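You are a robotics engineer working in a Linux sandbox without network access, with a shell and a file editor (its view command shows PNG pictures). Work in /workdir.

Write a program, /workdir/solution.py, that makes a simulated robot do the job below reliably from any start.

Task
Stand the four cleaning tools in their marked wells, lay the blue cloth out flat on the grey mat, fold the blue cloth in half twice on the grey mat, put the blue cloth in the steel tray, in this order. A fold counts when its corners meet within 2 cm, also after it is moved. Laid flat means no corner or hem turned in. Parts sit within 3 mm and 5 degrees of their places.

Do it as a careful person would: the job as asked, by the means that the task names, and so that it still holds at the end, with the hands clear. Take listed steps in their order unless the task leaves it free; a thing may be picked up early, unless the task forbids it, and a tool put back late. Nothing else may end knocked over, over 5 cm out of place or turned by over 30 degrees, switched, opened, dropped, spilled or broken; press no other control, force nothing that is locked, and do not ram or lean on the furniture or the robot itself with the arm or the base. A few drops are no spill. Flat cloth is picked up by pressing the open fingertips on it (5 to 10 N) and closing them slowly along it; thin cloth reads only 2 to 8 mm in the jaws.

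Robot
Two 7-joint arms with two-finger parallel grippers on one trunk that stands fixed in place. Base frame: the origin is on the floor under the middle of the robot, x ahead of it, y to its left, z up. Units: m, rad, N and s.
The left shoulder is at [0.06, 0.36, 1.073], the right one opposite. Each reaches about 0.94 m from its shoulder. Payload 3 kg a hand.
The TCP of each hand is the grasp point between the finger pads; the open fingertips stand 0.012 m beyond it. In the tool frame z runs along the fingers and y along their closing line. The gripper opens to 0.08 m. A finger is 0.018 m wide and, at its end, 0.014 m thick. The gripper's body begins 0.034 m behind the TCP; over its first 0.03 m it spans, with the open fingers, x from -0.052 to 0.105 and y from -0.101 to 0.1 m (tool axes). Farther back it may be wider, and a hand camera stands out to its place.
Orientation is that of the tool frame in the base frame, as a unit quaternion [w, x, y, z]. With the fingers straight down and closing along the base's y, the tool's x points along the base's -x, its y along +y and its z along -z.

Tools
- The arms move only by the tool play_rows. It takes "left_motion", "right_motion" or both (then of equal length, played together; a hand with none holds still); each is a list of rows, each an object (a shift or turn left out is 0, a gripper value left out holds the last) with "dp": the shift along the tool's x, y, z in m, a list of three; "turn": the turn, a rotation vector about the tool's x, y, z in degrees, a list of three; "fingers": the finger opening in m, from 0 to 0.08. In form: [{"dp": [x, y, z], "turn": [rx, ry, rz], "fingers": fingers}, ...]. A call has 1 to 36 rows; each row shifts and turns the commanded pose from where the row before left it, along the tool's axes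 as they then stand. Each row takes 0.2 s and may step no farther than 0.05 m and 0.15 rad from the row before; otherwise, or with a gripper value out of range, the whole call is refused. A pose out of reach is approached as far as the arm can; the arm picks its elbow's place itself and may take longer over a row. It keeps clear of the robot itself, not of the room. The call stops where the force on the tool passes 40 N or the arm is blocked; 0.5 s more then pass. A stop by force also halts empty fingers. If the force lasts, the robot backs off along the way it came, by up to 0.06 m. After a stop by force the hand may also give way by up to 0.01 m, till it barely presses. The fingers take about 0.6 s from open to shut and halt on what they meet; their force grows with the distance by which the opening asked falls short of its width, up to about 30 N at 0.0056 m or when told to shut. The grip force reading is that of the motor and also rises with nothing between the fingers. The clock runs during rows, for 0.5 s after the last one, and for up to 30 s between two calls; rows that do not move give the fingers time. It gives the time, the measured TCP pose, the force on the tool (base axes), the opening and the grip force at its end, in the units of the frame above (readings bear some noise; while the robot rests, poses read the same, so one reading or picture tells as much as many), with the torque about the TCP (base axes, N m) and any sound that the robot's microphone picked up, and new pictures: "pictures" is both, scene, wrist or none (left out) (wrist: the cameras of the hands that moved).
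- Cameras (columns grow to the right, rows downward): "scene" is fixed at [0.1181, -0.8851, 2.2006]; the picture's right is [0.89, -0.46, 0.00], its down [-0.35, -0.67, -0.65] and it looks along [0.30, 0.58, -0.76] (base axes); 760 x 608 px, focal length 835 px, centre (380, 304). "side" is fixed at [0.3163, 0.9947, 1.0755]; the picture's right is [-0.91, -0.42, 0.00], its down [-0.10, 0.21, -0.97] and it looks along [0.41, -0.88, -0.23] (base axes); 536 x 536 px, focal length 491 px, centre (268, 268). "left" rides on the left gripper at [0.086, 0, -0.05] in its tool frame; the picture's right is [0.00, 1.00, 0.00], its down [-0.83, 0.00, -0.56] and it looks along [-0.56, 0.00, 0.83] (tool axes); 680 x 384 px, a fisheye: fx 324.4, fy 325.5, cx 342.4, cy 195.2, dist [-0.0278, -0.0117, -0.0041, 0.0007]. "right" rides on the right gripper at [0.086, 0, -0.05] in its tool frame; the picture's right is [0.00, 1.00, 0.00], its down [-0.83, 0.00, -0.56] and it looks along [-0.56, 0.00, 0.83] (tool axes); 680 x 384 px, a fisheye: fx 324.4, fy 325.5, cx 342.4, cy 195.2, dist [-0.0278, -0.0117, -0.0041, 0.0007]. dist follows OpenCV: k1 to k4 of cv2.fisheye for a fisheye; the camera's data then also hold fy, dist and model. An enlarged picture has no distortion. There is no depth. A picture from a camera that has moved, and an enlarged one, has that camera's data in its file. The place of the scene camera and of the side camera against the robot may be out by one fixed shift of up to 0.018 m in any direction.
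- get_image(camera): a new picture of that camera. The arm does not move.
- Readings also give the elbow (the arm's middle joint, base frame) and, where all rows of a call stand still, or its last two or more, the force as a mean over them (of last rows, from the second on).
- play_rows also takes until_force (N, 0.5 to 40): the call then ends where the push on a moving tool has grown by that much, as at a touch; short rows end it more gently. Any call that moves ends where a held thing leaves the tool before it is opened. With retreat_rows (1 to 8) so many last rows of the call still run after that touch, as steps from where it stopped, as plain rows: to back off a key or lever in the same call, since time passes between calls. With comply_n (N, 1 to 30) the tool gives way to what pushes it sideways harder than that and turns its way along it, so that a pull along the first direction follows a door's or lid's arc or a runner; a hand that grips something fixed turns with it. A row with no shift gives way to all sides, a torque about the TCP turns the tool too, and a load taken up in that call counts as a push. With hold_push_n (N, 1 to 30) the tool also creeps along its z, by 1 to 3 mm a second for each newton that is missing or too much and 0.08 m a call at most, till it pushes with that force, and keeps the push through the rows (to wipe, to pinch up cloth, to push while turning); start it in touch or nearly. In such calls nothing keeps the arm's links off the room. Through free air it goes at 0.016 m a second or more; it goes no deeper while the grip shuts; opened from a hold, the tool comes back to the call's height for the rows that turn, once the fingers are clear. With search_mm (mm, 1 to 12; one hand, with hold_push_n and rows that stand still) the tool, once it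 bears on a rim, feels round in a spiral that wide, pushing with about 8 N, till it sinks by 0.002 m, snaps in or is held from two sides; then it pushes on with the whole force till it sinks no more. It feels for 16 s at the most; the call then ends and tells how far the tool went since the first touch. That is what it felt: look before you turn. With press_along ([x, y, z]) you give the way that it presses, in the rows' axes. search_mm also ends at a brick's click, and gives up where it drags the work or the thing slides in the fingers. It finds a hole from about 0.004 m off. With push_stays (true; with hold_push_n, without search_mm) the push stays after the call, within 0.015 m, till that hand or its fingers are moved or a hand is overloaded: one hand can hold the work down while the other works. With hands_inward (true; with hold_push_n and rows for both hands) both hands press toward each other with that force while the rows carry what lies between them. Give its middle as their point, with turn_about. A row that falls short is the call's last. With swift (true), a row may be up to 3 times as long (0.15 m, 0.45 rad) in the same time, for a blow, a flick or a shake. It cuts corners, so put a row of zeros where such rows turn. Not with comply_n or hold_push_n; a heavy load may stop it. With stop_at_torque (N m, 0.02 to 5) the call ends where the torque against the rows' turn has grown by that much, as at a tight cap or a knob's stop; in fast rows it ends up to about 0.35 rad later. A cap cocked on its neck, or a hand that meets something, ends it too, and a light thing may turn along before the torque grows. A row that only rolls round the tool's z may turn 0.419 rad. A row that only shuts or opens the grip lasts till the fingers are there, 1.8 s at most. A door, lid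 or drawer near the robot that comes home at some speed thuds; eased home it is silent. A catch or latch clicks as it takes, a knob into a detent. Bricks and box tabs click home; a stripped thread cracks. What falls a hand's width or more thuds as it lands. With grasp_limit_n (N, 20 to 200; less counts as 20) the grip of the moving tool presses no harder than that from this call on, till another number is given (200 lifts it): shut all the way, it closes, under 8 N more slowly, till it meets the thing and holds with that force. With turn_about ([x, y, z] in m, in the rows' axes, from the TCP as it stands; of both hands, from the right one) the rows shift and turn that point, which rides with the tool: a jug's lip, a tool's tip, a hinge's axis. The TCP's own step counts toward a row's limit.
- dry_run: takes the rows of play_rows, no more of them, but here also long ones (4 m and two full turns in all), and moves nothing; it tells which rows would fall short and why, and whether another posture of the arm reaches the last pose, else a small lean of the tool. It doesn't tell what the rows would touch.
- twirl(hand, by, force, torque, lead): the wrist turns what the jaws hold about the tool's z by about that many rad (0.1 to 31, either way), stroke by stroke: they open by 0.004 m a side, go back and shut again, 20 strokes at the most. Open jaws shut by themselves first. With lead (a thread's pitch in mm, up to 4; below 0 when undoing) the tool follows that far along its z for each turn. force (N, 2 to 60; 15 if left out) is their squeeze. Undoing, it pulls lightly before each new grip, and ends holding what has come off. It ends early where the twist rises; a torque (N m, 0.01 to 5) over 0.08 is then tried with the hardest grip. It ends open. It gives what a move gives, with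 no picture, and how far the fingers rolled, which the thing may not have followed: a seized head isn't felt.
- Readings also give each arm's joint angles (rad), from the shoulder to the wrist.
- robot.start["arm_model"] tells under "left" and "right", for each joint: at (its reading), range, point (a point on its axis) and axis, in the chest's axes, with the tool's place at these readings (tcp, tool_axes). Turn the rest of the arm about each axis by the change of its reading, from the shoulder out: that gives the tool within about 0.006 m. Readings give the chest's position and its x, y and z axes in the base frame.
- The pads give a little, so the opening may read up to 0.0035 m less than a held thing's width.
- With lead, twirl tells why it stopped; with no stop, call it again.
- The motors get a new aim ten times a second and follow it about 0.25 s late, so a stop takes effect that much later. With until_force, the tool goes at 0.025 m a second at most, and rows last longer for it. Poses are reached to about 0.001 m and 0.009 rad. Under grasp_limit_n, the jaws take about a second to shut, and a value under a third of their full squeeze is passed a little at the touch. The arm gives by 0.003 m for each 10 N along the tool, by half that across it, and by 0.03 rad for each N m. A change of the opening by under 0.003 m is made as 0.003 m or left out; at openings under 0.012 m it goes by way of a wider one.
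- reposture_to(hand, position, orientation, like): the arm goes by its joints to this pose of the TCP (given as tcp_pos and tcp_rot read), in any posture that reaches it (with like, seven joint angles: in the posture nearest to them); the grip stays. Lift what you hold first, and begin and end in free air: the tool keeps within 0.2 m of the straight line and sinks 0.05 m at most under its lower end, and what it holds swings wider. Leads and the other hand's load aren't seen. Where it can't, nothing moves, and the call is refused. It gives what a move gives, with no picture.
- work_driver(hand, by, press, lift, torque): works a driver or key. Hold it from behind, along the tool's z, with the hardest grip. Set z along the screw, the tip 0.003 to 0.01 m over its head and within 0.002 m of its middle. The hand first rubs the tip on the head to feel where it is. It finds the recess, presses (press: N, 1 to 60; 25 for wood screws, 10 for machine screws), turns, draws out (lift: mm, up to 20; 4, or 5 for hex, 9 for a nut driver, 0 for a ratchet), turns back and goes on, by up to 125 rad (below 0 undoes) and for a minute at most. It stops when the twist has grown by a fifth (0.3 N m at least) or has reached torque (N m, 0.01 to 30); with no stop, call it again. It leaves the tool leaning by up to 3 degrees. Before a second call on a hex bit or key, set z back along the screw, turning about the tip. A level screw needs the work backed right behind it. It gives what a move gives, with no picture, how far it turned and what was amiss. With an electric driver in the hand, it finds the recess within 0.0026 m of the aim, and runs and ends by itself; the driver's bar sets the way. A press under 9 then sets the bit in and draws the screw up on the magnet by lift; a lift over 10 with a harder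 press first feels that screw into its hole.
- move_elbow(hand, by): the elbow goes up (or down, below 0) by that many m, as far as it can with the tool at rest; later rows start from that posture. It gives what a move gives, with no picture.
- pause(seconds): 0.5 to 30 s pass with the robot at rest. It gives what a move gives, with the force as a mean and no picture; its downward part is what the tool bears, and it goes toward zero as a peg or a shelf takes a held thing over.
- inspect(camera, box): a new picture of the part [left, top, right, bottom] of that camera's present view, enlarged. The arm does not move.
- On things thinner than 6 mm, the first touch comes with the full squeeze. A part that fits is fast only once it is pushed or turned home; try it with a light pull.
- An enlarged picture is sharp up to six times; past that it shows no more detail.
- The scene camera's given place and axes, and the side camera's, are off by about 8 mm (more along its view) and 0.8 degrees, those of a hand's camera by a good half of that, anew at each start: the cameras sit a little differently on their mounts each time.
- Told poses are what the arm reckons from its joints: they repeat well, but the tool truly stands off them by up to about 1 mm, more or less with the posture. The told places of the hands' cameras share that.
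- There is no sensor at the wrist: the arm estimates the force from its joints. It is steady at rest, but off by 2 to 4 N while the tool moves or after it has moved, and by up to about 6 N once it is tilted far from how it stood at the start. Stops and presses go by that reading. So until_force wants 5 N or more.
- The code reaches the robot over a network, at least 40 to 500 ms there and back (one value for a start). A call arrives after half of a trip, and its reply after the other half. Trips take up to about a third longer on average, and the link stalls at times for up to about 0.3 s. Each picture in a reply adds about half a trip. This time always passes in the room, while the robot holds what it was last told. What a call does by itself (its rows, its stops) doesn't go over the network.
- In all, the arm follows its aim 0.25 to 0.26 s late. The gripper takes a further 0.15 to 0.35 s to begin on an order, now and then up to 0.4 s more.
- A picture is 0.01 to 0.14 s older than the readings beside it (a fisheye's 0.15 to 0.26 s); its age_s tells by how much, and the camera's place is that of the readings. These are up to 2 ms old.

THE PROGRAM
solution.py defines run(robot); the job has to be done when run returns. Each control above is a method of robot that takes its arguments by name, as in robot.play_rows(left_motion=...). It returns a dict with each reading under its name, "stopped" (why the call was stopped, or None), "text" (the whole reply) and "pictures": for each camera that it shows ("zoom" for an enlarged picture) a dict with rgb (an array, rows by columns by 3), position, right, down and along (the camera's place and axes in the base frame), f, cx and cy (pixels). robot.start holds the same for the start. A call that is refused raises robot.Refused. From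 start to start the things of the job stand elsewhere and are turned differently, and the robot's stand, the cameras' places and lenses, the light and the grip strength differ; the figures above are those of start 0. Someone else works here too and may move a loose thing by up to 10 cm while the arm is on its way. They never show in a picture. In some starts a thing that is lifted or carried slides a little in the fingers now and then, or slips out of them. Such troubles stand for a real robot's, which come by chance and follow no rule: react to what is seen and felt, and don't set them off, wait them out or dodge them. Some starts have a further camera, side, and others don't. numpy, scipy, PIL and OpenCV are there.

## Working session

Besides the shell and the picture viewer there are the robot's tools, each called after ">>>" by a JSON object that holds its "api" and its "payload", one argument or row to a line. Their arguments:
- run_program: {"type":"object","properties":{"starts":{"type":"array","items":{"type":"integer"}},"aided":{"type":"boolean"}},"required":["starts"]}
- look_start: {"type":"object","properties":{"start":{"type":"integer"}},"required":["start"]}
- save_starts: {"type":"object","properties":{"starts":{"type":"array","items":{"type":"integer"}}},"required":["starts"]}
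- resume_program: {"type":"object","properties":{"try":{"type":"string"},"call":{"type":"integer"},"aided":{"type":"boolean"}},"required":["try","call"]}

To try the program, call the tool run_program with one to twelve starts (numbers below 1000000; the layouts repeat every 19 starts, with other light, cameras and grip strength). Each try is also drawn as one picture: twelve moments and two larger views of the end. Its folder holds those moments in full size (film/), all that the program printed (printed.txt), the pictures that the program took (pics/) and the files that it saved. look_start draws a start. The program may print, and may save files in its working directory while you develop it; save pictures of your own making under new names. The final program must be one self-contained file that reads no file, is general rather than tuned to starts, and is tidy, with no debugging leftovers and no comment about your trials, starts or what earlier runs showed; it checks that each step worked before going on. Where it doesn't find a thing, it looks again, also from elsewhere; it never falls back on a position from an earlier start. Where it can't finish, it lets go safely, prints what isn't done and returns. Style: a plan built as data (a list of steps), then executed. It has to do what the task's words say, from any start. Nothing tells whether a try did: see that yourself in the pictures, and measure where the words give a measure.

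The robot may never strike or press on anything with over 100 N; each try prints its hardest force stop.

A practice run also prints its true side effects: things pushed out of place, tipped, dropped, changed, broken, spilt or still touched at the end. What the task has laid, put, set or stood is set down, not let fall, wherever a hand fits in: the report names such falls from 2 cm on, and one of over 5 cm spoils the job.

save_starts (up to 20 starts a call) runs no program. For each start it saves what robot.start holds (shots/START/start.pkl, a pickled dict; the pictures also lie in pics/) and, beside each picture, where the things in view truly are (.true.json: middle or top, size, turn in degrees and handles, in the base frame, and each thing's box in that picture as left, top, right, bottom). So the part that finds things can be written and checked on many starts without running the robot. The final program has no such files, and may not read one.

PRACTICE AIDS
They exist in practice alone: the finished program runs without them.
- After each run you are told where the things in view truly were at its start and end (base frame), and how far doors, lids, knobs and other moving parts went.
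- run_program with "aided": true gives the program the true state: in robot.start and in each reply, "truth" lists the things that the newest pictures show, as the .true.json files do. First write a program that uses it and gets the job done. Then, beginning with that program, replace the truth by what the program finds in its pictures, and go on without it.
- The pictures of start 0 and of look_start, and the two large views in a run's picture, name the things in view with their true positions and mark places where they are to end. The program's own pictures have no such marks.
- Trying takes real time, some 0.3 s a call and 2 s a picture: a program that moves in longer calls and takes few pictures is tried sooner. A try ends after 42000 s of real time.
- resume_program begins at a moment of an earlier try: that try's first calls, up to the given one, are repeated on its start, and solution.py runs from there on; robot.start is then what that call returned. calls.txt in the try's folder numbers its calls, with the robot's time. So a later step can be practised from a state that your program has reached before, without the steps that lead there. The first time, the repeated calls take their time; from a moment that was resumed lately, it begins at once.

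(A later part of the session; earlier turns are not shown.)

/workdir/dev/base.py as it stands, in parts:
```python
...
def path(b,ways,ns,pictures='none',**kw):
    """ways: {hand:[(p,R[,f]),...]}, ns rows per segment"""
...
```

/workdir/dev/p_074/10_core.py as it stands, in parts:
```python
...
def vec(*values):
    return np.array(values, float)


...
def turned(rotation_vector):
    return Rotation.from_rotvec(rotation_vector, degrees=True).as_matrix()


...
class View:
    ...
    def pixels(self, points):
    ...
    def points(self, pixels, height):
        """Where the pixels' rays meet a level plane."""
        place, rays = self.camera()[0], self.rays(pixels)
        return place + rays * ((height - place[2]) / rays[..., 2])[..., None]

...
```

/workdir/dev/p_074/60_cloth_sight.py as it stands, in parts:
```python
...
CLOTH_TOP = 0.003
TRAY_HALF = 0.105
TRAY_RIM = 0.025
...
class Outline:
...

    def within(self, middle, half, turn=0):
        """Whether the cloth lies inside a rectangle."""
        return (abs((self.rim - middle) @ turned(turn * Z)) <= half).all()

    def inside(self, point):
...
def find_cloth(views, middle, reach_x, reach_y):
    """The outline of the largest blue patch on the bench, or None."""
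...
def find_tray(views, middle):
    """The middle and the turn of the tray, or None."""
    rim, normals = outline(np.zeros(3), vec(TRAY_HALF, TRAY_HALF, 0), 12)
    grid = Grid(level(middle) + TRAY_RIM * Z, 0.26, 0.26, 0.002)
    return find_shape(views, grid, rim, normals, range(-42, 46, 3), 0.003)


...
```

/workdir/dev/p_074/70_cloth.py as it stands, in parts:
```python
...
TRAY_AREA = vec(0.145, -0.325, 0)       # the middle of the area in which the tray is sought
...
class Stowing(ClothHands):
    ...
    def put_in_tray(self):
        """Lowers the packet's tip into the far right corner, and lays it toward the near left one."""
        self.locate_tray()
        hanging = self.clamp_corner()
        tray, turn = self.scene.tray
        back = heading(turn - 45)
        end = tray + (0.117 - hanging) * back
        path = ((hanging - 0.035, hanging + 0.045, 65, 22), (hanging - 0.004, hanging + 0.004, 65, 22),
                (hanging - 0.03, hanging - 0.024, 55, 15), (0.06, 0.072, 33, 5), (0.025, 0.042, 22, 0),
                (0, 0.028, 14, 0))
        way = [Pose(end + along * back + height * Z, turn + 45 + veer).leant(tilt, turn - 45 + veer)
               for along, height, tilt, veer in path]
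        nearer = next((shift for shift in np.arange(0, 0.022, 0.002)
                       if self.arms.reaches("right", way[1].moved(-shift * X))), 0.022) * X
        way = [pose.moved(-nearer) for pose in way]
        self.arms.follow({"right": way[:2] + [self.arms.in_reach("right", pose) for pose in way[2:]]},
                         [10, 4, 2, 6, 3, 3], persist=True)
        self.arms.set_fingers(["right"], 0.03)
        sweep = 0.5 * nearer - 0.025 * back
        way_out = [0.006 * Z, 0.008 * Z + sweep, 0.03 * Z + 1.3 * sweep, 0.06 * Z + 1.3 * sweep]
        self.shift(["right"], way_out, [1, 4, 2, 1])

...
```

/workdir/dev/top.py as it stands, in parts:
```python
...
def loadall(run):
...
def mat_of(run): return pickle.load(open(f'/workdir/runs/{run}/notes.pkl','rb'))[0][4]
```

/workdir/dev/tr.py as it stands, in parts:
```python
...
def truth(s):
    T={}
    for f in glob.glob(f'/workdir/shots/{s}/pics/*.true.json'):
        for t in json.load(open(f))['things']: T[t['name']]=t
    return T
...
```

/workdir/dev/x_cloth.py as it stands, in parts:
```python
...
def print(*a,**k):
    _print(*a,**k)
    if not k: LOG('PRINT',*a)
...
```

View /workdir/dev/o.jpg

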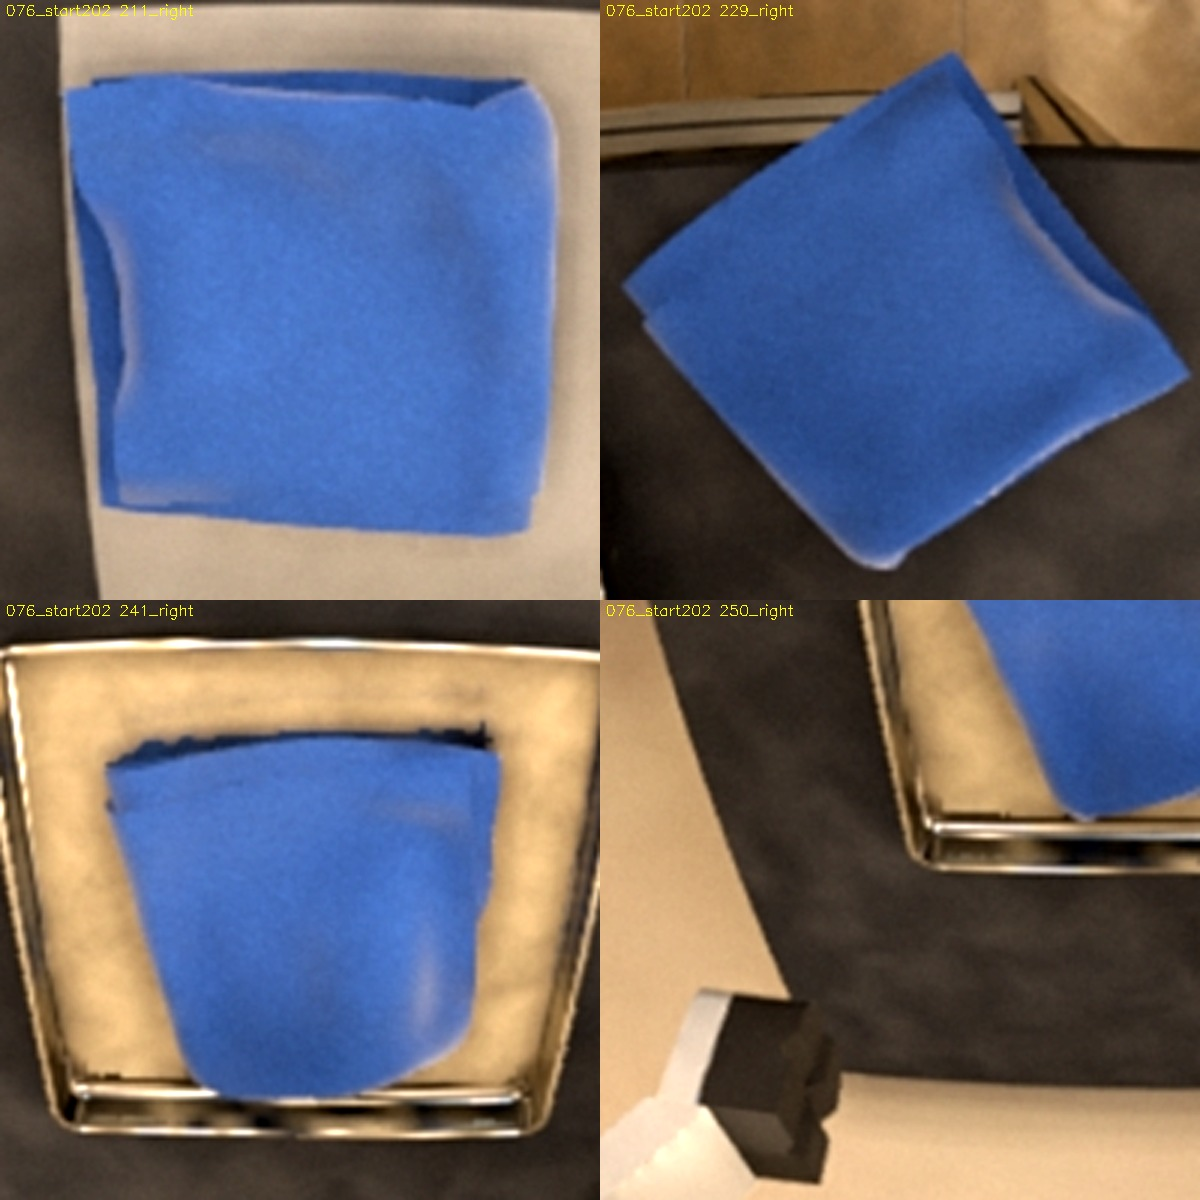

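```bash
cd /workdir && python3 - <<'E'
import cv2,glob,numpy as np
ims=[]
for s in range(200,212):
    F=sorted(glob.glob(f'runs/076_start{s}/pics/*_right.png'))
    for f in (F[-2:] if s==202 else F[-1:]):
        i=cv2.imread(f)[20:340,180:500]; i=cv2.resize(i,(380,380),interpolation=cv2.INTER_CUBIC); cv2.putText(i,f'{s} '+f[-13:],(5,15),0,0.5,(0,255,255)); ims.append(i)
while len(ims)%4: ims.append(ims[0]*0)
cv2.imwrite('dev/o.jpg',np.vstack([np.hstack(ims[i:i+4]) for i in range(0,len(ims),4)]),[1,92])
E
for s in $(seq 200 211); do echo $s $(tail -14 runs/076_start$s/calls.txt | awk '{print $2}' | tr '\n' ' '); done
```

```text
200 419.0 420.0 424.0 427.0 428.6 432.8 440.8 441.9 443.4 445.8 447.1 449.3 450.3 454.4
201 409.1 410.0 414.0 416.8 418.3 422.4 430.2 431.1 432.3 434.8 435.8 437.9 438.8 443.1
202 407.2 409.5 410.5 412.6 413.5 416.6 418.3 419.7 422.0 423.3 424.5 426.1 427.0 430.4
203 387.6 388.6 392.4 395.3 397.1 401.4 409.4 410.3 412.3 414.8 415.9 418.0 419.0 422.9
204 399.7 400.7 404.6 407.6 409.2 413.4 421.4 422.4 424.7 427.1 428.3 430.6 431.7 435.2
205 369.9 370.7 374.3 377.1 378.7 382.7 390.6 391.4 392.6 394.8 395.8 397.8 398.6 401.9
206 390.0 390.8 394.4 397.2 399.0 403.1 410.9 411.7 412.9 415.1 416.1 418.1 418.8 422.3
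207 364.9 365.8 369.4 372.2 373.6 377.6 385.4 386.3 388.3 390.8 391.8 394.0 394.8 398.2
208 390.5 391.3 395.7 398.5 400.3 404.3 412.2 413.1 414.3 416.5 417.5 419.5 420.3 423.8
209 408.4 409.3 413.4 416.4 418.0 422.2 430.4 431.4 433.0 435.5 436.7 438.9 439.8 444.6
210 363.3 364.1 367.9 370.8 372.4 376.4 384.3 385.1 386.4 388.7 389.8 391.8 392.7 395.9
211 431.3 432.4 436.5 439.8 441.6 446.0 454.1 455.3 456.9 459.6 461.0 464.0 465.2 470.1
```

View /workdir/dev/o.jpg

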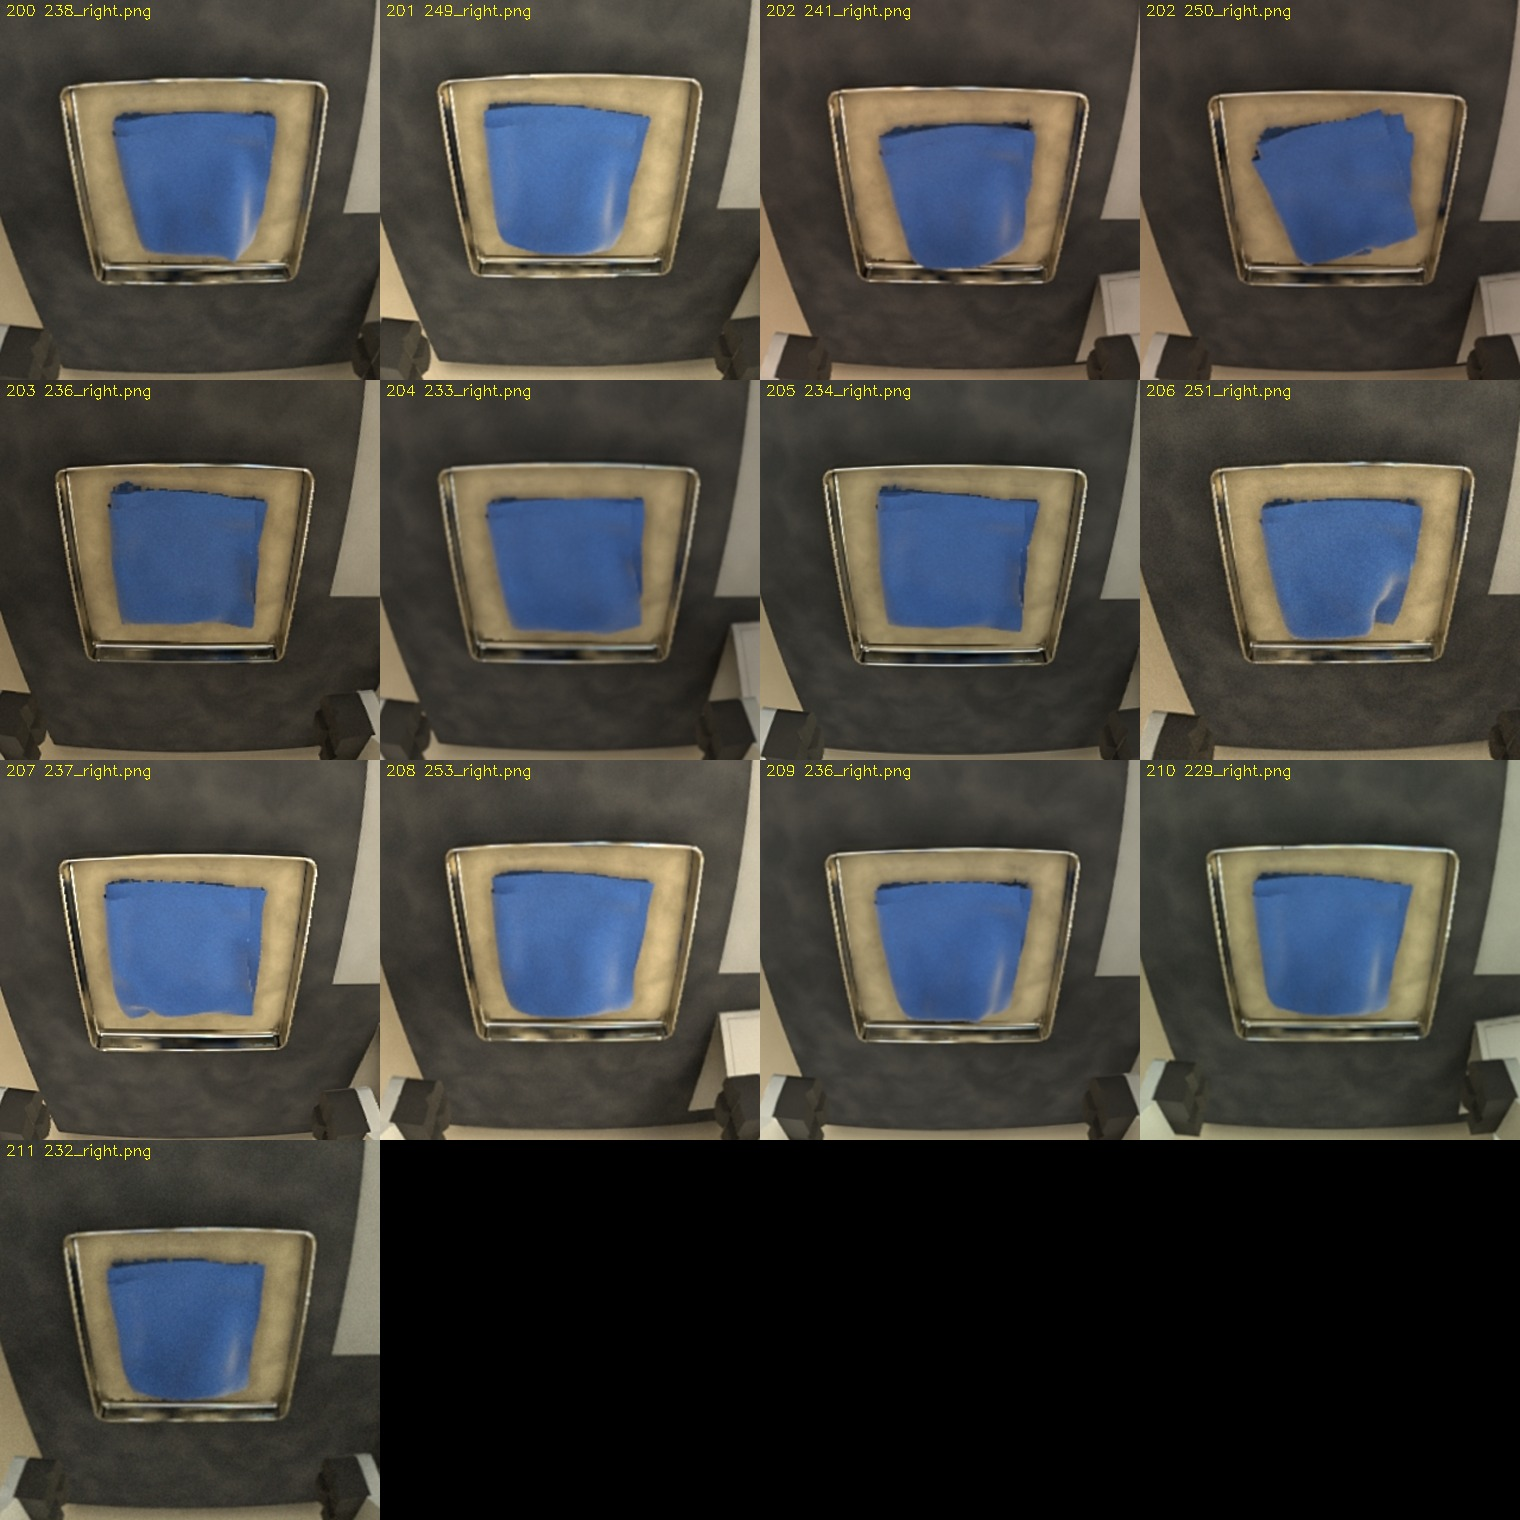

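```bash
cd /workdir/dev && cat off.py | head -40; cat x_log.py; cat x_cloth.py; ls -d ../runs/07[0-5]* | tr '\n' ' '
```

```text
import glob,pickle,sys,numpy as np,cv2
np.set_printoptions(precision=4,suppress=True,linewidth=170)
for _f in sorted(glob.glob('/workdir/dev/p/*.py')): exec(compile(open(_f).read(),_f,'exec'))
class FR:
    def __init__(s,start): s.start=start
def mkview(a,hand,pic,axes):
    v=View.__new__(View); v.arms,v.hand,v.picture,v.tool_axes=a,hand,pic,axes; v.rgb=np.asarray(pic['rgb'],np.float32); return v
def load029(s):
    out,truth=pickle.load(open(f'/workdir/runs/029_start{s}/views.pkl','rb'))
    a=Arms(FR({})); return a,[mkview(a,h,p,ax) for t,h,p,ax,tx,j in out],{t['name']:t for t in truth},out
def show(ims,cols=3,path='/workdir/dev/o.jpg'):
    ims=[np.clip(i,0,255).astype(np.uint8) for i in ims]; ims=[i if i.ndim==3 else np.dstack([i]*3) for i in ims]
    h=max(i.shape[0] for i in ims); w=max(i.shape[1] for i in ims); R=(len(ims)+cols-1)//cols
    o=np.zeros((R*(h+2),cols*(w+2),3),np.uint8)
    for k,i in enumerate(ims): o[k//cols*(h+2):k//cols*(h+2)+i.shape[0],k%cols*(w+2):k%cols*(w+2)+i.shape[1]]=i
    cv2.imwrite(path,o[...,::-1],[1,88])
S029=[1,4,5,6,9,12,15,18]
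def cal029(s):
    a,V,T,out=load029(s); m=find_mat(V[:1])
    m=calibrate(a,'left',[v for v in V[1:] if v.hand=='left'],m,0.03); calibrate(a,'right',[v for v in V[1:] if v.hand=='right'],m,0.0007)
    return a,V,T,m
def loadrun(run):
    """views of a logged run, by call number"""
    import json,os
    out={}; files=[]
    for f in sorted(glob.glob(f'/workdir/runs/{run}/pics/*.json')):
        if f.endswith('.true.json'): continue
        j=json.load(open(f)); files.append([f[:-5]+'.png',np.r_[j['position'],j['along'],j['f']/1000]])
    for d in pickle.load(open(f'/workdir/runs/{run}/views.pkl','rb')):
        key=np.r_[d['pic']['position'],d['pic']['along'],d['pic']['f']/1000]
        c=[f for f in files if abs(f[1]-key).max()<1e-5]
        if not c or not os.path.exists(c[0][0]): continue
        files=[f for f in files if f is not c[0]]
        a=Arms(FR({})); a.mount=d['mount']; a.grey=d['grey']; a.bench_height=d['bench']
        v=mkview(a,d['hand'],{**d['pic'],'rgb':cv2.imread(c[0][0])[...,::-1]},d['axes']); v.pose=Pose.of(d['at'],d['axes'],d['yaw']); v.truth=d['truth']; v.opening=d['opening']; v.n=d['n']; v.file=c[0][0]; out[d['n']]=v
    return out
import pickle,traceback,functools
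np.set_printoptions(precision=4,suppress=True,linewidth=200)
_L=open('log.txt','w'); _J=open('joints.txt','w'); _A=[]; _V=[]; _N=[0]
def LOG(*a): print(f"[{_N[0]} {_A[0].reply['time_s']:.0f}s]" if _A else '',*a,file=_L,flush=True)
def _f(x):
    if isinstance(x,Tool): return x.name
    if isinstance(x,Pose): return f'P({x.at} y{x.yaw:.0f} t{x.tilt[:2].round(1)})'
    if isinstance(x,Stance): return f'S({x.foot} {np.round(x.axis,3)})' if x.foot.ndim==1 else 'Ss'
    if isinstance(x,View): return f'V{x.n}'
    if isinstance(x,(tuple,list)): return '('+', '.join(_f(y) for y in x[:6])+')'
    if isinstance(x,dict): return '{'+', '.join(f'{_f(k)}:{_f(y)}' for k,y in x.items())+'}'
    if isinstance(x,(float,np.floating)): return f'{x:.4f}'
    if isinstance(x,np.ndarray): return str(x) if x.size<9 else 'arr'
    if isinstance(x,(str,int,bool,np.bool_)) or x is None: return str(x)
    return '.'
def TRUTH(name):
    return _T.get(name)
_T={}
class _R:
    def __init__(s,r): s.r=r; s.start=r.start; s.Refused=r.Refused; s.t(r.start)
    def t(s,o):
        for t in o.get('truth') or []: _T[t['name']]=t
    def __getattr__(s,n):
        f=getattr(s.r,n)
        def g(**k):
            _N[0]+=1; o=f(**k); s.t(o)
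            if 'left_joint angles' in o: _J.write(f"{_N[0]} {n} {np.round(o['left_joint angles'],2).tolist()} {np.round(o['right_joint angles'],2).tolist()}\n"); _J.flush()
            if o.get('stopped'): LOG('   STOP',o['stopped'][:110])
            for l in o['text'].split('\n'):
                if 'sound' in l.lower() or 'short' in l or 'reach' in l or 'heard' in l: LOG('   TEXT',l[:200])
            return o
        return g
def watch(owner,*names):
    for n in names:
        f=owner[n] if isinstance(owner,dict) else getattr(owner,n)
        def mk(f,n):
            @functools.wraps(f)
            def g(*a,**k):
                try: r=f(*a,**k)
                except Trouble as e: LOG(n,_f(a),'TROUBLE',e); raise
                x=''
                for t in a:
                    if isinstance(t,Tool) and TRUTH(t.name): x=f" | true {TRUTH(t.name)['centre']} tilt {TRUTH(t.name).get('tilt')}"
                LOG(n,_f([y for y in a if _f(y)!='.']),'->',_f(r),x); return r
            return g
        if isinstance(owner,dict): owner[n]=mk(f,n)
        else: setattr(owner,n,mk(f,n))
_vi=View.__init__
def _vinit(s,arms,hand,picture):
    _vi(s,arms,hand,picture); s.n=_N[0]
    _V.append(dict(n=s.n,hand=hand,pic={k:v for k,v in picture.items() if k!='rgb'},axes=s.tool_axes,at=arms.pose(hand).at,yaw=arms.pose(hand).yaw,mount=dict(arms.mount),grey=dict(arms.grey),bench=arms.bench_height,opening=arms.opening(hand),truth=dict(_T)))
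View.__init__=_vinit
_ai=Arms.__init__
def _ainit(s,robot): _ai(s,_R(robot)); _A.append(s)
Arms.__init__=_ainit
def guarded(f,*a):
    try: f(*a)
    except Exception as e: LOG(traceback.format_exc()); print('EXC',repr(e))
    pickle.dump(_V,open('views.pkl','wb'))
def TC():
    t=TRUTH('blue cloth'); return np.array(t['own_corners'])-[0,0,0.74] if t else np.zeros((4,3))
def mm(x): return np.round(np.array(x)*1e3,1).tolist()
def gap(C,pairs): return mm([np.linalg.norm(C[a]-C[b]) for a,b in pairs])
_f0=_f
def _f(x):
    if isinstance(x,Outline): return f'O(mid {x.middle[:2]} turn {bearing(x.ahead):.1f} size {mm(x.size)} area {x.area/CLOTH**2:.3f} whole {x.whole})'
    return _f0(x)
def _note(s,*v):
    C=TC(); LOG('NOTE',_f(v),'| true',mm(C)); _S.append((v[0],_N[0],C,s.scene.cloth.rim.astype('f4'),s.scene.mat,[x for x in v[1:] if not isinstance(x,Outline)])); pickle.dump(_S,open('notes.pkl','wb'))
_S=[]
import inspect
_see=ClothHands.see
def _seew(s,*a,**k):
    r=_see(s,*a,**k); names=[f.function for f in inspect.stack()[1:5]]
    kind=next((k for n,k in (('check_flat','flat'),('check_half','half'),('see_packet','packet'),('see_in_tray','packet')) if n in names),None)
    if kind: _note(s,kind,*([r.is_full_square(),round(r.area/CLOTH**2,3)] if kind=='flat' else []))
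    return r
ClothHands.see=_seew
_fc=find_cloth
def find_cloth(v,*a):
    r=_fc(v,*a); C=TC()
    LOG('find_cloth',_f(v),_f(r),'| true corners to rim',mm([r.inside(c) for c in C]) if r else None,'sides',gap(C,[(0,1),(1,2),(2,3),(3,0)]),'diag',gap(C,[(0,2),(1,3)]),'z',mm(C[:,2])); return r
_nh=Outline.near_hem
def _near(s):
    e,n=_nh(s); C=TC(); LOG('   hem',mm([min((c-e[h] for c in C),key=np.linalg.norm) for h in HANDS])); return e,n
Outline.near_hem=_near
_p=ClothHands.pinch
def _pinch(s,g,*a,**k):
    _p(s,g,*a,**k); LOG('   pinched',[(s.arms.opening(h),round(s.arms.pose(h).at[2],4)) for h in g])
ClothHands.pinch=_pinch
watch(globals(),'find_tray','find_right_edge')
watch(Stowing,'clamp_corner')
_mp=make_plan
def make_plan(robot):
    P=_mp(robot)
    for st in P:
        def mk(st,f):
            def g(): LOG('=====',st.goal); return f()
            return g
        st.action=mk(st,st.action)
    return [st for st in P if not any(k in st.goal for k in SKIP)]
SKIP=[]
_print=print
def print(*a,**k):
    _print(*a,**k)
    if not k: LOG('PRINT',*a)
_run=run
def run(robot):
    guarded(_run,robot); C=TC()
    if C.any(): print('END gap',max(gap(C,itertools.combinations(range(4),2))))
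watch(Folding,'off_middle')
../runs/070_start163 ../runs/071_start163 ../runs/072_start163 ../runs/073_start73 ../runs/074_start73 ../runs/075_start75 ../runs/075_start76 ../runs/075_start77 ../runs/075_start78 ../runs/075_start79 ../runs/075_start80 ../runs/075_start81 ../runs/075_start82 ../runs/075_start83 ../runs/075_start84 ../runs/075_start85 ../runs/075_start86 
```

```bash
cd /workdir/dev && cat > rimt.py <<'E'
from top import *
import os
for d in sorted(glob.glob('/workdir/runs/0[5-9]*_start*')):
    run=d.split('/')[-1]
    if not os.path.exists(d+'/views.pkl') or not os.path.exists(d+'/notes.pkl') or not os.path.exists(d+'/log.txt'): continue
    L=open(d+'/log.txt').read()
    if '===== settle' not in L: continue
    n=int(re.findall(r'\[(\d+) \d+s\] ===== settle',L)[0])
    V=loadall(run)
    if n not in V: print(run,'no view'); continue
    v=V[n][0]; mat=mat_of(run); c=find_cloth([v],mat+TRAY_AREA,0.2,0.2); tray=find_tray([v],mat+TRAY_AREA)
    old=(TRAY_HALF-abs((c.rim-tray[0])@turned(tray[1]*Z))[:,:2].max())
    up=v.points(v.pixels(c.rim+CLOTH_TOP*Z),TRAY_RIM)
    r=((up-tray[0])@turned(tray[1]*Z))[:,:2]
    t=v.truth['blue cloth']; C=np.array(t['own_corners'])
    print(run,'old %.1f'%(old*1e3),'new',np.round(1e3*(TRAY_HALF-np.r_[r.max(0),-r.min(0)]),0),'size',np.round(np.array(c.size)*1e3),'z',t['centre'][2],'gap %.0f'%(1e3*max(np.linalg.norm(a-b) for a in C for b in C)),'SETTLED' if max(V)>n else '', re.findall(r'END gap.*',L))
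print(t)
E
python3 rimt.py
```

```text
053_start125 old 11.8 new [31. 43. 31. 35.] size [158. 142.] z 0.75 gap 11  ['END gap 11.4']
053_start49 old 17.8 new [37. 39. 24. 40.] size [161. 141.] z 0.75 gap 20  ['END gap 20.1']
053_start58 old 16.6 new [36. 43. 22. 35.] size [158. 141.] z 0.751 gap 11  ['END gap 11.2']
053_start59 old 14.6 new [35. 39. 25. 42.] size [161. 139.] z 0.751 gap 14  ['END gap 14.1']
053_start60 old 19.4 new [39. 41. 23. 38.] size [159. 142.] z 0.75 gap 14  ['END gap 14.0']
053_start61 old 9.4 new [30. 43. 28. 38.] size [165. 139.] z 0.752 gap 13  ['END gap 13.2']
053_start62 old 13.8 new [33. 37. 28. 40.] size [161. 141.] z 0.75 gap 16  ['END gap 16.0']
053_start63 old 9.8 new [67. 39.  3. 41.] size [147. 141.] z 0.747 gap 12  ['END gap 11.8']
053_start64 old 27.4 new [46. 41. 20. 33.] size [151. 147.] z 0.747 gap 15  ['END gap 15.3']
053_start65 old 20.6 new [40. 38. 17. 43.] size [156. 138.] z 0.749 gap 15  ['END gap 15.3']
053_start68 old 1.8 new [23. 45. 25. 29.] size [168. 148.] z 0.752 gap 27  ['END gap 26.9']
065_start119 old 20.2 new [50. 44. 13. 32.] size [153. 141.] z 0.749 gap 9  ['END gap 9.4']
065_start163 old -15.0 new [ 7. 44. 33. 27.] size [180. 151.] z 0.753 gap 65 SETTLED ['END gap 56.9']
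065_start182 old 17.0 new [36. 43. 24. 38.] size [160. 139.] z 0.751 gap 16  ['END gap 16.4']
065_start66 old 11.4 new [32. 46. 28. 33.] size [162. 142.] z 0.752 gap 14  ['END gap 13.6']
065_start67 old 13.0 new [33. 43. 24. 37.] size [165. 138.] z 0.752 gap 14  ['END gap 14.1']
065_start69 old 19.4 new [39. 45. 24. 33.] size [156. 143.] z 0.75 gap 11  ['END gap 11.2']
065_start70 old 23.4 new [42. 40. 23. 37.] size [156. 142.] z 0.749 gap 11  ['END gap 10.8']
065_start71 old 7.4 new [28. 42. 30. 40.] size [164. 138.] z 0.752 gap 13  ['END gap 13.5']
065_start72 old 11.8 new [31. 45. 25. 36.] size [163. 140.] z 0.752 gap 13  ['END gap 13.5']
065_start74 old 7.4 new [27. 41. 25. 37.] size [170. 142.] z 0.754 gap 13  ['END gap 13.3']
074_start73 old 13.8 new [34. 43. 24. 34.] size [164. 143.] z 0.752 gap 19  ['END gap 19.3']
075_start76 old 18.6 new [38. 38. 24. 44.] size [155. 139.] z 0.75 gap 16  ['END gap 15.8']
075_start77 old 24.6 new [52. 41. 17. 35.] size [152. 145.] z 0.747 gap 11  ['END gap 11.2']
075_start78 old 10.6 new [31. 41. 24. 41.] size [161. 137.] z 0.751 gap 14  ['END gap 13.6']
075_start79 old 15.4 new [35. 43. 25. 36.] size [162. 142.] z 0.752 gap 12  ['END gap 12.3']
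075_start80 old 11.0 new [31. 37. 27. 44.] size [161. 139.] z 0.751 gap 16  ['END gap 15.6']
075_start81 old 1.0 new [22. 50. 28. 32.] size [173. 138.] z 0.762 gap 20  ['END gap 20.0']
075_start82 old 15.4 new [58. 44.  9. 37.] size [155. 139.] z 0.75 gap 10  ['END gap 10.2']
075_start83 old 27.0 new [46. 41. 19. 41.] size [156. 138.] z 0.748 gap 15  ['END gap 15.3']
075_start84 old 17.0 new [37. 40. 22. 39.] size [164. 139.] z 0.749 gap 15  ['END gap 15.4']
075_start85 old 25.4 new [51. 39. 18. 37.] size [152. 144.] z 0.747 gap 10  ['END gap 10.1']
075_start86 old 23.4 new [51. 39. 16. 37.] size [150. 144.] z 0.747 gap 9  ['END gap 9.3']
{'name': 'blue cloth', 'centre': [0.856, -0.26, 0.747], 'corners': [[0.784, -0.326, 0.75], [0.923, -0.326, 0.744], [0.929, -0.191, 0.753], [0.795, -0.189, 0.747]], 'top_z': 0.763, 'own_corners': [[0.797, -0.194, 0.745], [0.799, -0.196, 0.746], [0.795, -0.189, 0.747], [0.794, -0.198, 0.749]], 'lies_open': 0.27}
```

```bash
cd /workdir/dev && sed -i "s/'z',t\['centre'\]\[2\]/'z',t['centre'][2],'top',t['top_z'],'mat',np.round(mat[:2],2),t['lies_open']/" rimt.py && python3 rimt.py | cut -c1-150
```

```text
053_start125 old 11.8 new [31. 43. 31. 35.] size [158. 142.] z 0.75 top 0.778 mat [0.67 0.11] 0.25 gap 11  ['END gap 11.4']
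053_start49 old 17.8 new [37. 39. 24. 40.] size [161. 141.] z 0.75 top 0.773 mat [0.67 0.11] 0.27 gap 20  ['END gap 20.1']
053_start58 old 16.6 new [36. 43. 22. 35.] size [158. 141.] z 0.751 top 0.782 mat [0.67 0.22] 0.25 gap 11  ['END gap 11.2']
053_start59 old 14.6 new [35. 39. 25. 42.] size [161. 139.] z 0.751 top 0.783 mat [0.72 0.07] 0.25 gap 14  ['END gap 14.1']
053_start60 old 19.4 new [39. 41. 23. 38.] size [159. 142.] z 0.75 top 0.778 mat [0.72 0.17] 0.26 gap 14  ['END gap 14.0']
053_start61 old 9.4 new [30. 43. 28. 38.] size [165. 139.] z 0.752 top 0.785 mat [0.72 0.07] 0.25 gap 13  ['END gap 13.2']
053_start62 old 13.8 new [33. 37. 28. 40.] size [161. 141.] z 0.75 top 0.776 mat [0.57 0.12] 0.26 gap 16  ['END gap 16.0']
053_start63 old 9.8 new [67. 39.  3. 41.] size [147. 141.] z 0.747 top 0.762 mat [0.77 0.11] 0.26 gap 12  ['END gap 11.8']
053_start64 old 27.4 new [46. 41. 20. 33.] size [151. 147.] z 0.747 top 0.76 mat [0.62 0.06] 0.27 gap 15  ['END gap 15.3']
053_start65 old 20.6 new [40. 38. 17. 43.] size [156. 138.] z 0.749 top 0.775 mat [0.62 0.07] 0.26 gap 15  ['END gap 15.3']
053_start68 old 1.8 new [23. 45. 25. 29.] size [168. 148.] z 0.752 top 0.785 mat [0.67 0.12] 0.25 gap 27  ['END gap 26.9']
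065_start119 old 20.2 new [50. 44. 13. 32.] size [153. 141.] z 0.749 top 0.769 mat [0.57 0.11] 0.26 gap 9  ['END gap 9.4']
065_start163 old -15.0 new [ 7. 44. 33. 27.] size [180. 151.] z 0.753 top 0.783 mat [0.67 0.11] 0.25 gap 65 SETTLED ['END gap 56.9']
065_start182 old 17.0 new [36. 43. 24. 38.] size [160. 139.] z 0.751 top 0.781 mat [0.67 0.11] 0.25 gap 16  ['END gap 16.4']
065_start66 old 11.4 new [32. 46. 28. 33.] size [162. 142.] z 0.752 top 0.784 mat [0.67 0.16] 0.25 gap 14  ['END gap 13.6']
065_start67 old 13.0 new [33. 43. 24. 37.] size [165. 138.] z 0.752 top 0.787 mat [0.72 0.07] 0.24 gap 14  ['END gap 14.1']
065_start69 old 19.4 new [39. 45. 24. 33.] size [156. 143.] z 0.75 top 0.781 mat [0.57 0.11] 0.25 gap 11  ['END gap 11.2']
065_start70 old 23.4 new [42. 40. 23. 37.] size [156. 142.] z 0.749 top 0.77 mat [0.72 0.06] 0.26 gap 11  ['END gap 10.8']
065_start71 old 7.4 new [28. 42. 30. 40.] size [164. 138.] z 0.752 top 0.782 mat [0.62 0.17] 0.25 gap 13  ['END gap 13.5']
065_start72 old 11.8 new [31. 45. 25. 36.] size [163. 140.] z 0.752 top 0.785 mat [0.67 0.12] 0.24 gap 13  ['END gap 13.5']
065_start74 old 7.4 new [27. 41. 25. 37.] size [170. 142.] z 0.754 top 0.796 mat [0.67 0.12] 0.24 gap 13  ['END gap 13.3']
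074_start73 old 13.8 new [34. 43. 24. 34.] size [164. 143.] z 0.752 top 0.786 mat [0.67 0.06] 0.25 gap 19  ['END gap 19.3']
075_start76 old 18.6 new [38. 38. 24. 44.] size [155. 139.] z 0.75 top 0.779 mat [0.72 0.17] 0.24 gap 16  ['END gap 15.8']
075_start77 old 24.6 new [52. 41. 17. 35.] size [152. 145.] z 0.747 top 0.762 mat [0.67 0.22] 0.28 gap 11  ['END gap 11.2']
075_start78 old 10.6 new [31. 41. 24. 41.] size [161. 137.] z 0.751 top 0.784 mat [0.72 0.07] 0.24 gap 14  ['END gap 13.6']
075_start79 old 15.4 new [35. 43. 25. 36.] size [162. 142.] z 0.752 top 0.782 mat [0.72 0.16] 0.25 gap 12  ['END gap 12.3']
075_start80 old 11.0 new [31. 37. 27. 44.] size [161. 139.] z 0.751 top 0.78 mat [0.72 0.07] 0.24 gap 16  ['END gap 15.6']
075_start81 old 1.0 new [22. 50. 28. 32.] size [173. 138.] z 0.762 top 0.785 mat [0.57 0.11] 0.22 gap 20  ['END gap 20.0']
075_start82 old 15.4 new [58. 44.  9. 37.] size [155. 139.] z 0.75 top 0.78 mat [0.77 0.12] 0.25 gap 10  ['END gap 10.2']
075_start83 old 27.0 new [46. 41. 19. 41.] size [156. 138.] z 0.748 top 0.768 mat [0.62 0.06] 0.26 gap 15  ['END gap 15.3']
075_start84 old 17.0 new [37. 40. 22. 39.] size [164. 139.] z 0.749 top 0.775 mat [0.62 0.06] 0.25 gap 15  ['END gap 15.4']
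075_start85 old 25.4 new [51. 39. 18. 37.] size [152. 144.] z 0.747 top 0.764 mat [0.67 0.16] 0.27 gap 10  ['END gap 10.1']
075_start86 old 23.4 new [51. 39. 16. 37.] size [150. 144.] z 0.747 top 0.763 mat [0.72 0.07] 0.27 gap 9  ['END gap 9.3']
{'name': 'blue cloth', 'centre': [0.856, -0.26, 0.747], 'corners': [[0.784, -0.326, 0.75], [0.923, -0.326, 0.744], [0.929, -0.191, 0.753], [0.795, -0.
```

```bash
cd /workdir && python3 - <<'E'
import re
p='dev/p/70_cloth.py'; s=open(p).read()
old='''        tray, turn = self.scene.tray
        return packet.within(tray, vec(TRAY_HALF, TRAY_HALF, 0), turn)
'''
new='''        """Whether no cloth shows on the rim. Inside it, the packet may stand up a little."""
        (tray, turn), view = self.scene.tray, packet.views[-1]
        at_rim = view.points(view.pixels(packet.rim + CLOTH_TOP * Z), TRAY_RIM)
        return abs((at_rim - tray) @ turned(turn * Z))[:, :2].max() < TRAY_HALF + 0.003
'''
assert old in s; open(p,'w').write(s.replace(old,new))
p='dev/p/60_cloth_sight.py'; s=open(p).read()
old='''    def within(self, middle, half, turn=0):
        """Whether the cloth lies inside a rectangle."""
        return (abs((self.rim - middle) @ turned(turn * Z)) <= half).all()
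'''
new='''    def within(self, middle, half):
        """Whether the cloth lies inside a rectangle."""
        return (abs(self.rim - middle) <= half).all()
'''
assert old in s; open(p,'w').write(s.replace(old,new))
E
cat dev/mkres.py; echo ----; cat /tmp/x_base.py; echo ----; cat /tmp/x_w.py; echo ---; tail -22 runs/075_start80/log.txt | cut -c1-200; tail -12 runs/075_start80/calls.txt; grep -n "clamp_corner" runs/075_start{78,79,81,82}/log.txt
```

```text
import pickle,sys,numpy as np
run,call=sys.argv[1],int(sys.argv[2])
V=[v for v in pickle.load(open(f'runs/{run}/views.pkl','rb')) if v['n']<=call]; v=V[-1]
try: mat=pickle.load(open(f'runs/{run}/notes.pkl','rb'))[0][4]
except Exception: mat=np.array(v['truth']['grey mat'].get('top'))*[1,1,0]
yaw={h:[w['yaw'] for w in V if w['hand']==h][-1] for h in('left','right')}
open('dev/x_res.py','w').write(f'''def _setup(robot):
    arms, scene = Arms(robot), Scene()
    arms.mount={{h:np.array(m) for h,m in { {h:m.tolist() for h,m in v['mount'].items()} }.items()}}
    arms.grey={{h:np.array(m,'f4') for h,m in { {h:m.tolist() for h,m in v['grey'].items()} }.items()}}
    arms.bench_height={float(v['bench'])}
    scene.mat=vec(*{mat.tolist()}); scene.leaflet=np.array([[2.,2,2]]); scene.wells={{TOOLS[0]:vec(2,2,0)}}
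    arms.yaw={ {h:float(y) for h,y in yaw.items()} }
    return arms,scene
''')
----
def _zoom(arms,hand,pt,tag,half=55):
    v=arms.look(hand); u,w=v.pixels(pt); o=arms.robot.inspect(camera=hand,box=[int(max(u-half*1.5,0)),int(max(w-half,0)),int(min(u+half*1.5,679)),int(min(w+half,383))])
    cv2.imwrite(f'z_{_N[0]:03}_{tag}.jpg',np.asarray(o['pictures']['zoom']['rgb'])[...,::-1]); LOG(tag,mm(TC()))
def _finish(arms,s,far,sweep=True):
    left=unit(far['left']-far['right']); ahead=np.cross(left,Z)
    yaw, taken = bearing(ahead), 0.036; radius = CLOTH / 2 - taken
    def arc(foot, angles):
        return [Pose(foot + radius * np.cos(np.radians(angle)) * left + (0.022 + 0.85 * radius * np.sin(np.radians(angle))) * Z, yaw) for angle in angles]
    s.glide({"left": arc(level(arms.pose("left").at) - radius * left, (15, 30, 50, 70, 90))}, [2] * 5)
    arms.look('right'); LOG('a90',mm(TC()))
    s.glide({"right": [PARKED["right"].moved(s.scene.mat)]}, [1])
    end = Pose(far['right'] - 0.062 * ahead + (taken - OVERLAP) * left + 0.032 * Z, yaw)
    s.glide({"left": arc(level(end.at) + radius * left, (110, 130, 150)) + [end]}, [2, 1, 1, 4])
    arms.set_fingers(["left"], 0.04)
    if sweep: s.shift(["left"], [0.004 * Z, 0.002 * Z - 0.051 * left, 0.058 * Z - 0.051 * left], [1, 6, 3])
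----
def _run(robot):
    arms,scene=_setup(robot); s=Folding(arms,scene); st=Stowing(arms,scene)
    for f in (s.iron_near_corners,s.check_flat,s.fold_first,s.check_half,s.fold_second,st.check_packet,st.iron_open_corner,st.check_packet,st.slide_to_edge,st.check_at_edge,st.put_in_tray,st.see_in_tray,st.settle_in_tray):
        LOG('=====',f.__name__); f()
---
[162 305s] find_cloth (V160, V162) O(mid [ 0.6289 -0.0355] turn 0.7 size [148.0, 145.6] area 0.253 whole True) | true corners to rim [0.3, 0.1, -0.7, 2.5] sides [3.2, 5.8, 7.9, 8.5] diag [3.7, 9.7] z 
[162 305s] NOTE (packet) | true [[690.0, -100.0, 4.0], [687.0, -101.0, 4.0], [692.0, -101.0, 7.0], [690.0, -94.0, 10.0]]
[162 305s] ===== press the corners together
[171 324s] find_cloth (V171) O(mid [ 0.6305 -0.0354] turn 1.2 size [149.2, 148.2] area 0.256 whole False) | true corners to rim [-0.3, -1.3, -0.3, 0.9] sides [3.2, 5.2, 6.1, 6.6] diag [2.2, 8.8] z [4.
[173 326s] find_cloth (V171, V173) O(mid [ 0.6289 -0.0359] turn 0.0 size [146.4, 148.0] area 0.253 whole True) | true corners to rim [-0.3, -1.3, -0.7, -0.4] sides [3.2, 5.2, 6.1, 6.6] diag [2.2, 8.8]
[173 326s] NOTE (packet) | true [[692.0, -99.0, 4.0], [689.0, -100.0, 4.0], [694.0, -99.0, 5.0], [694.0, -93.0, 6.0]]
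[173 326s] ===== slide the cloth to the bench's edge
[175 330s] find_right_edge (V175, [ 0.6123 -0.3149  0.    ]) -> -0.4689 
[183 347s] find_cloth (V183) O(mid [ 0.6335 -0.4124] turn 34.6 size [145.7, 146.2] area 0.256 whole True) | true corners to rim [0.3, -0.7, -2.3, -0.9] sides [2.2, 5.1, 6.6, 7.2] diag [3.3, 9.0] z [-5
[183 347s] NOTE (packet) | true [[613.0, -501.0, -5.0], [611.0, -500.0, -5.0], [614.0, -504.0, -4.0], [619.0, -501.0, -1.0]]
[183 347s] ===== put the cloth in the tray
[185 351s] find_tray ((V185), [ 0.8623 -0.2599  0.    ]) -> ([ 0.8643 -0.2579  0.    ], 0) 
[187 356s] find_cloth (V187) O(mid [ 0.6333 -0.4125] turn 34.7 size [145.8, 146.1] area 0.256 whole True) | true corners to rim [0.3, -0.7, -2.3, -0.7] sides [2.2, 5.1, 6.6, 7.2] diag [3.3, 9.0] z [-5
[187 356s] NOTE (packet) | true [[613.0, -501.0, -5.0], [611.0, -500.0, -5.0], [614.0, -504.0, -4.0], [619.0, -501.0, -1.0]]
[191 368s] clamp_corner () -> 0.1753 
[198 384s] find_cloth (V198) O(mid [ 0.8734 -0.2599] turn -5.7 size [162.4, 138.3] area 0.249 whole True) | true corners to rim [-3.1, 1.2, -0.2, -1.9] sides [4.6, 4.5, 11.9, 15.6] diag [4.1, 15.4] z 
[198 384s] NOTE (packet) | true [[800.0, -186.0, 11.0], [804.0, -188.0, 12.0], [800.0, -190.0, 12.0], [796.0, -201.0, 10.0]]
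[198 384s] find_tray ((V198), [ 0.8623 -0.2599  0.    ]) -> ([ 0.8643 -0.2579  0.    ], 0) 
[198 384s] ===== settle the folded cloth in the tray
[198 384s] ===== take the hands away
[199 387s] PRINT The job is done.
[199 387s] PRINT END gap 15.6
188 359.6 s reposture_to
189 362.3 s play_rows
190 363.9 s play_rows
191 367.9 s play_rows
192 375.7 s play_rows
193 376.4 s play_rows
194 377.6 s play_rows
195 379.8 s play_rows
196 380.8 s play_rows
197 383.0 s play_rows
198 383.8 s play_rows
199 387.0 s play_rows
runs/075_start78/log.txt:39:[187 365s] clamp_corner () -> 0.1753 
runs/075_start79/log.txt:41:[191 376s] clamp_corner () -> 0.1745 
runs/075_start81/log.txt:38:[196 386s] clamp_corner () -> 0.1754 
runs/075_start82/log.txt:39:[189 398s] clamp_corner () -> 0.1753 
```

```bash
cd /workdir && python3 - <<'E'
import cv2,glob,numpy as np,os
ims=[]
for s in (78,79,80,81):
    for c in ('scene','side'):
        f=f'runs/075_start{s}/pics/000_{c}.png'
        i=cv2.imread(f) if os.path.exists(f) else np.zeros((10,10,3),np.uint8)
        i=cv2.resize(i,(400,320)); cv2.putText(i,f'{s} {c}',(5,15),0,0.5,(0,255,255)); ims.append(i)
cv2.imwrite('dev/o.jpg',np.vstack([np.hstack(ims[i:i+4]) for i in range(0,len(ims),4)]),[1,92])
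E
```

```text
(no output)
```

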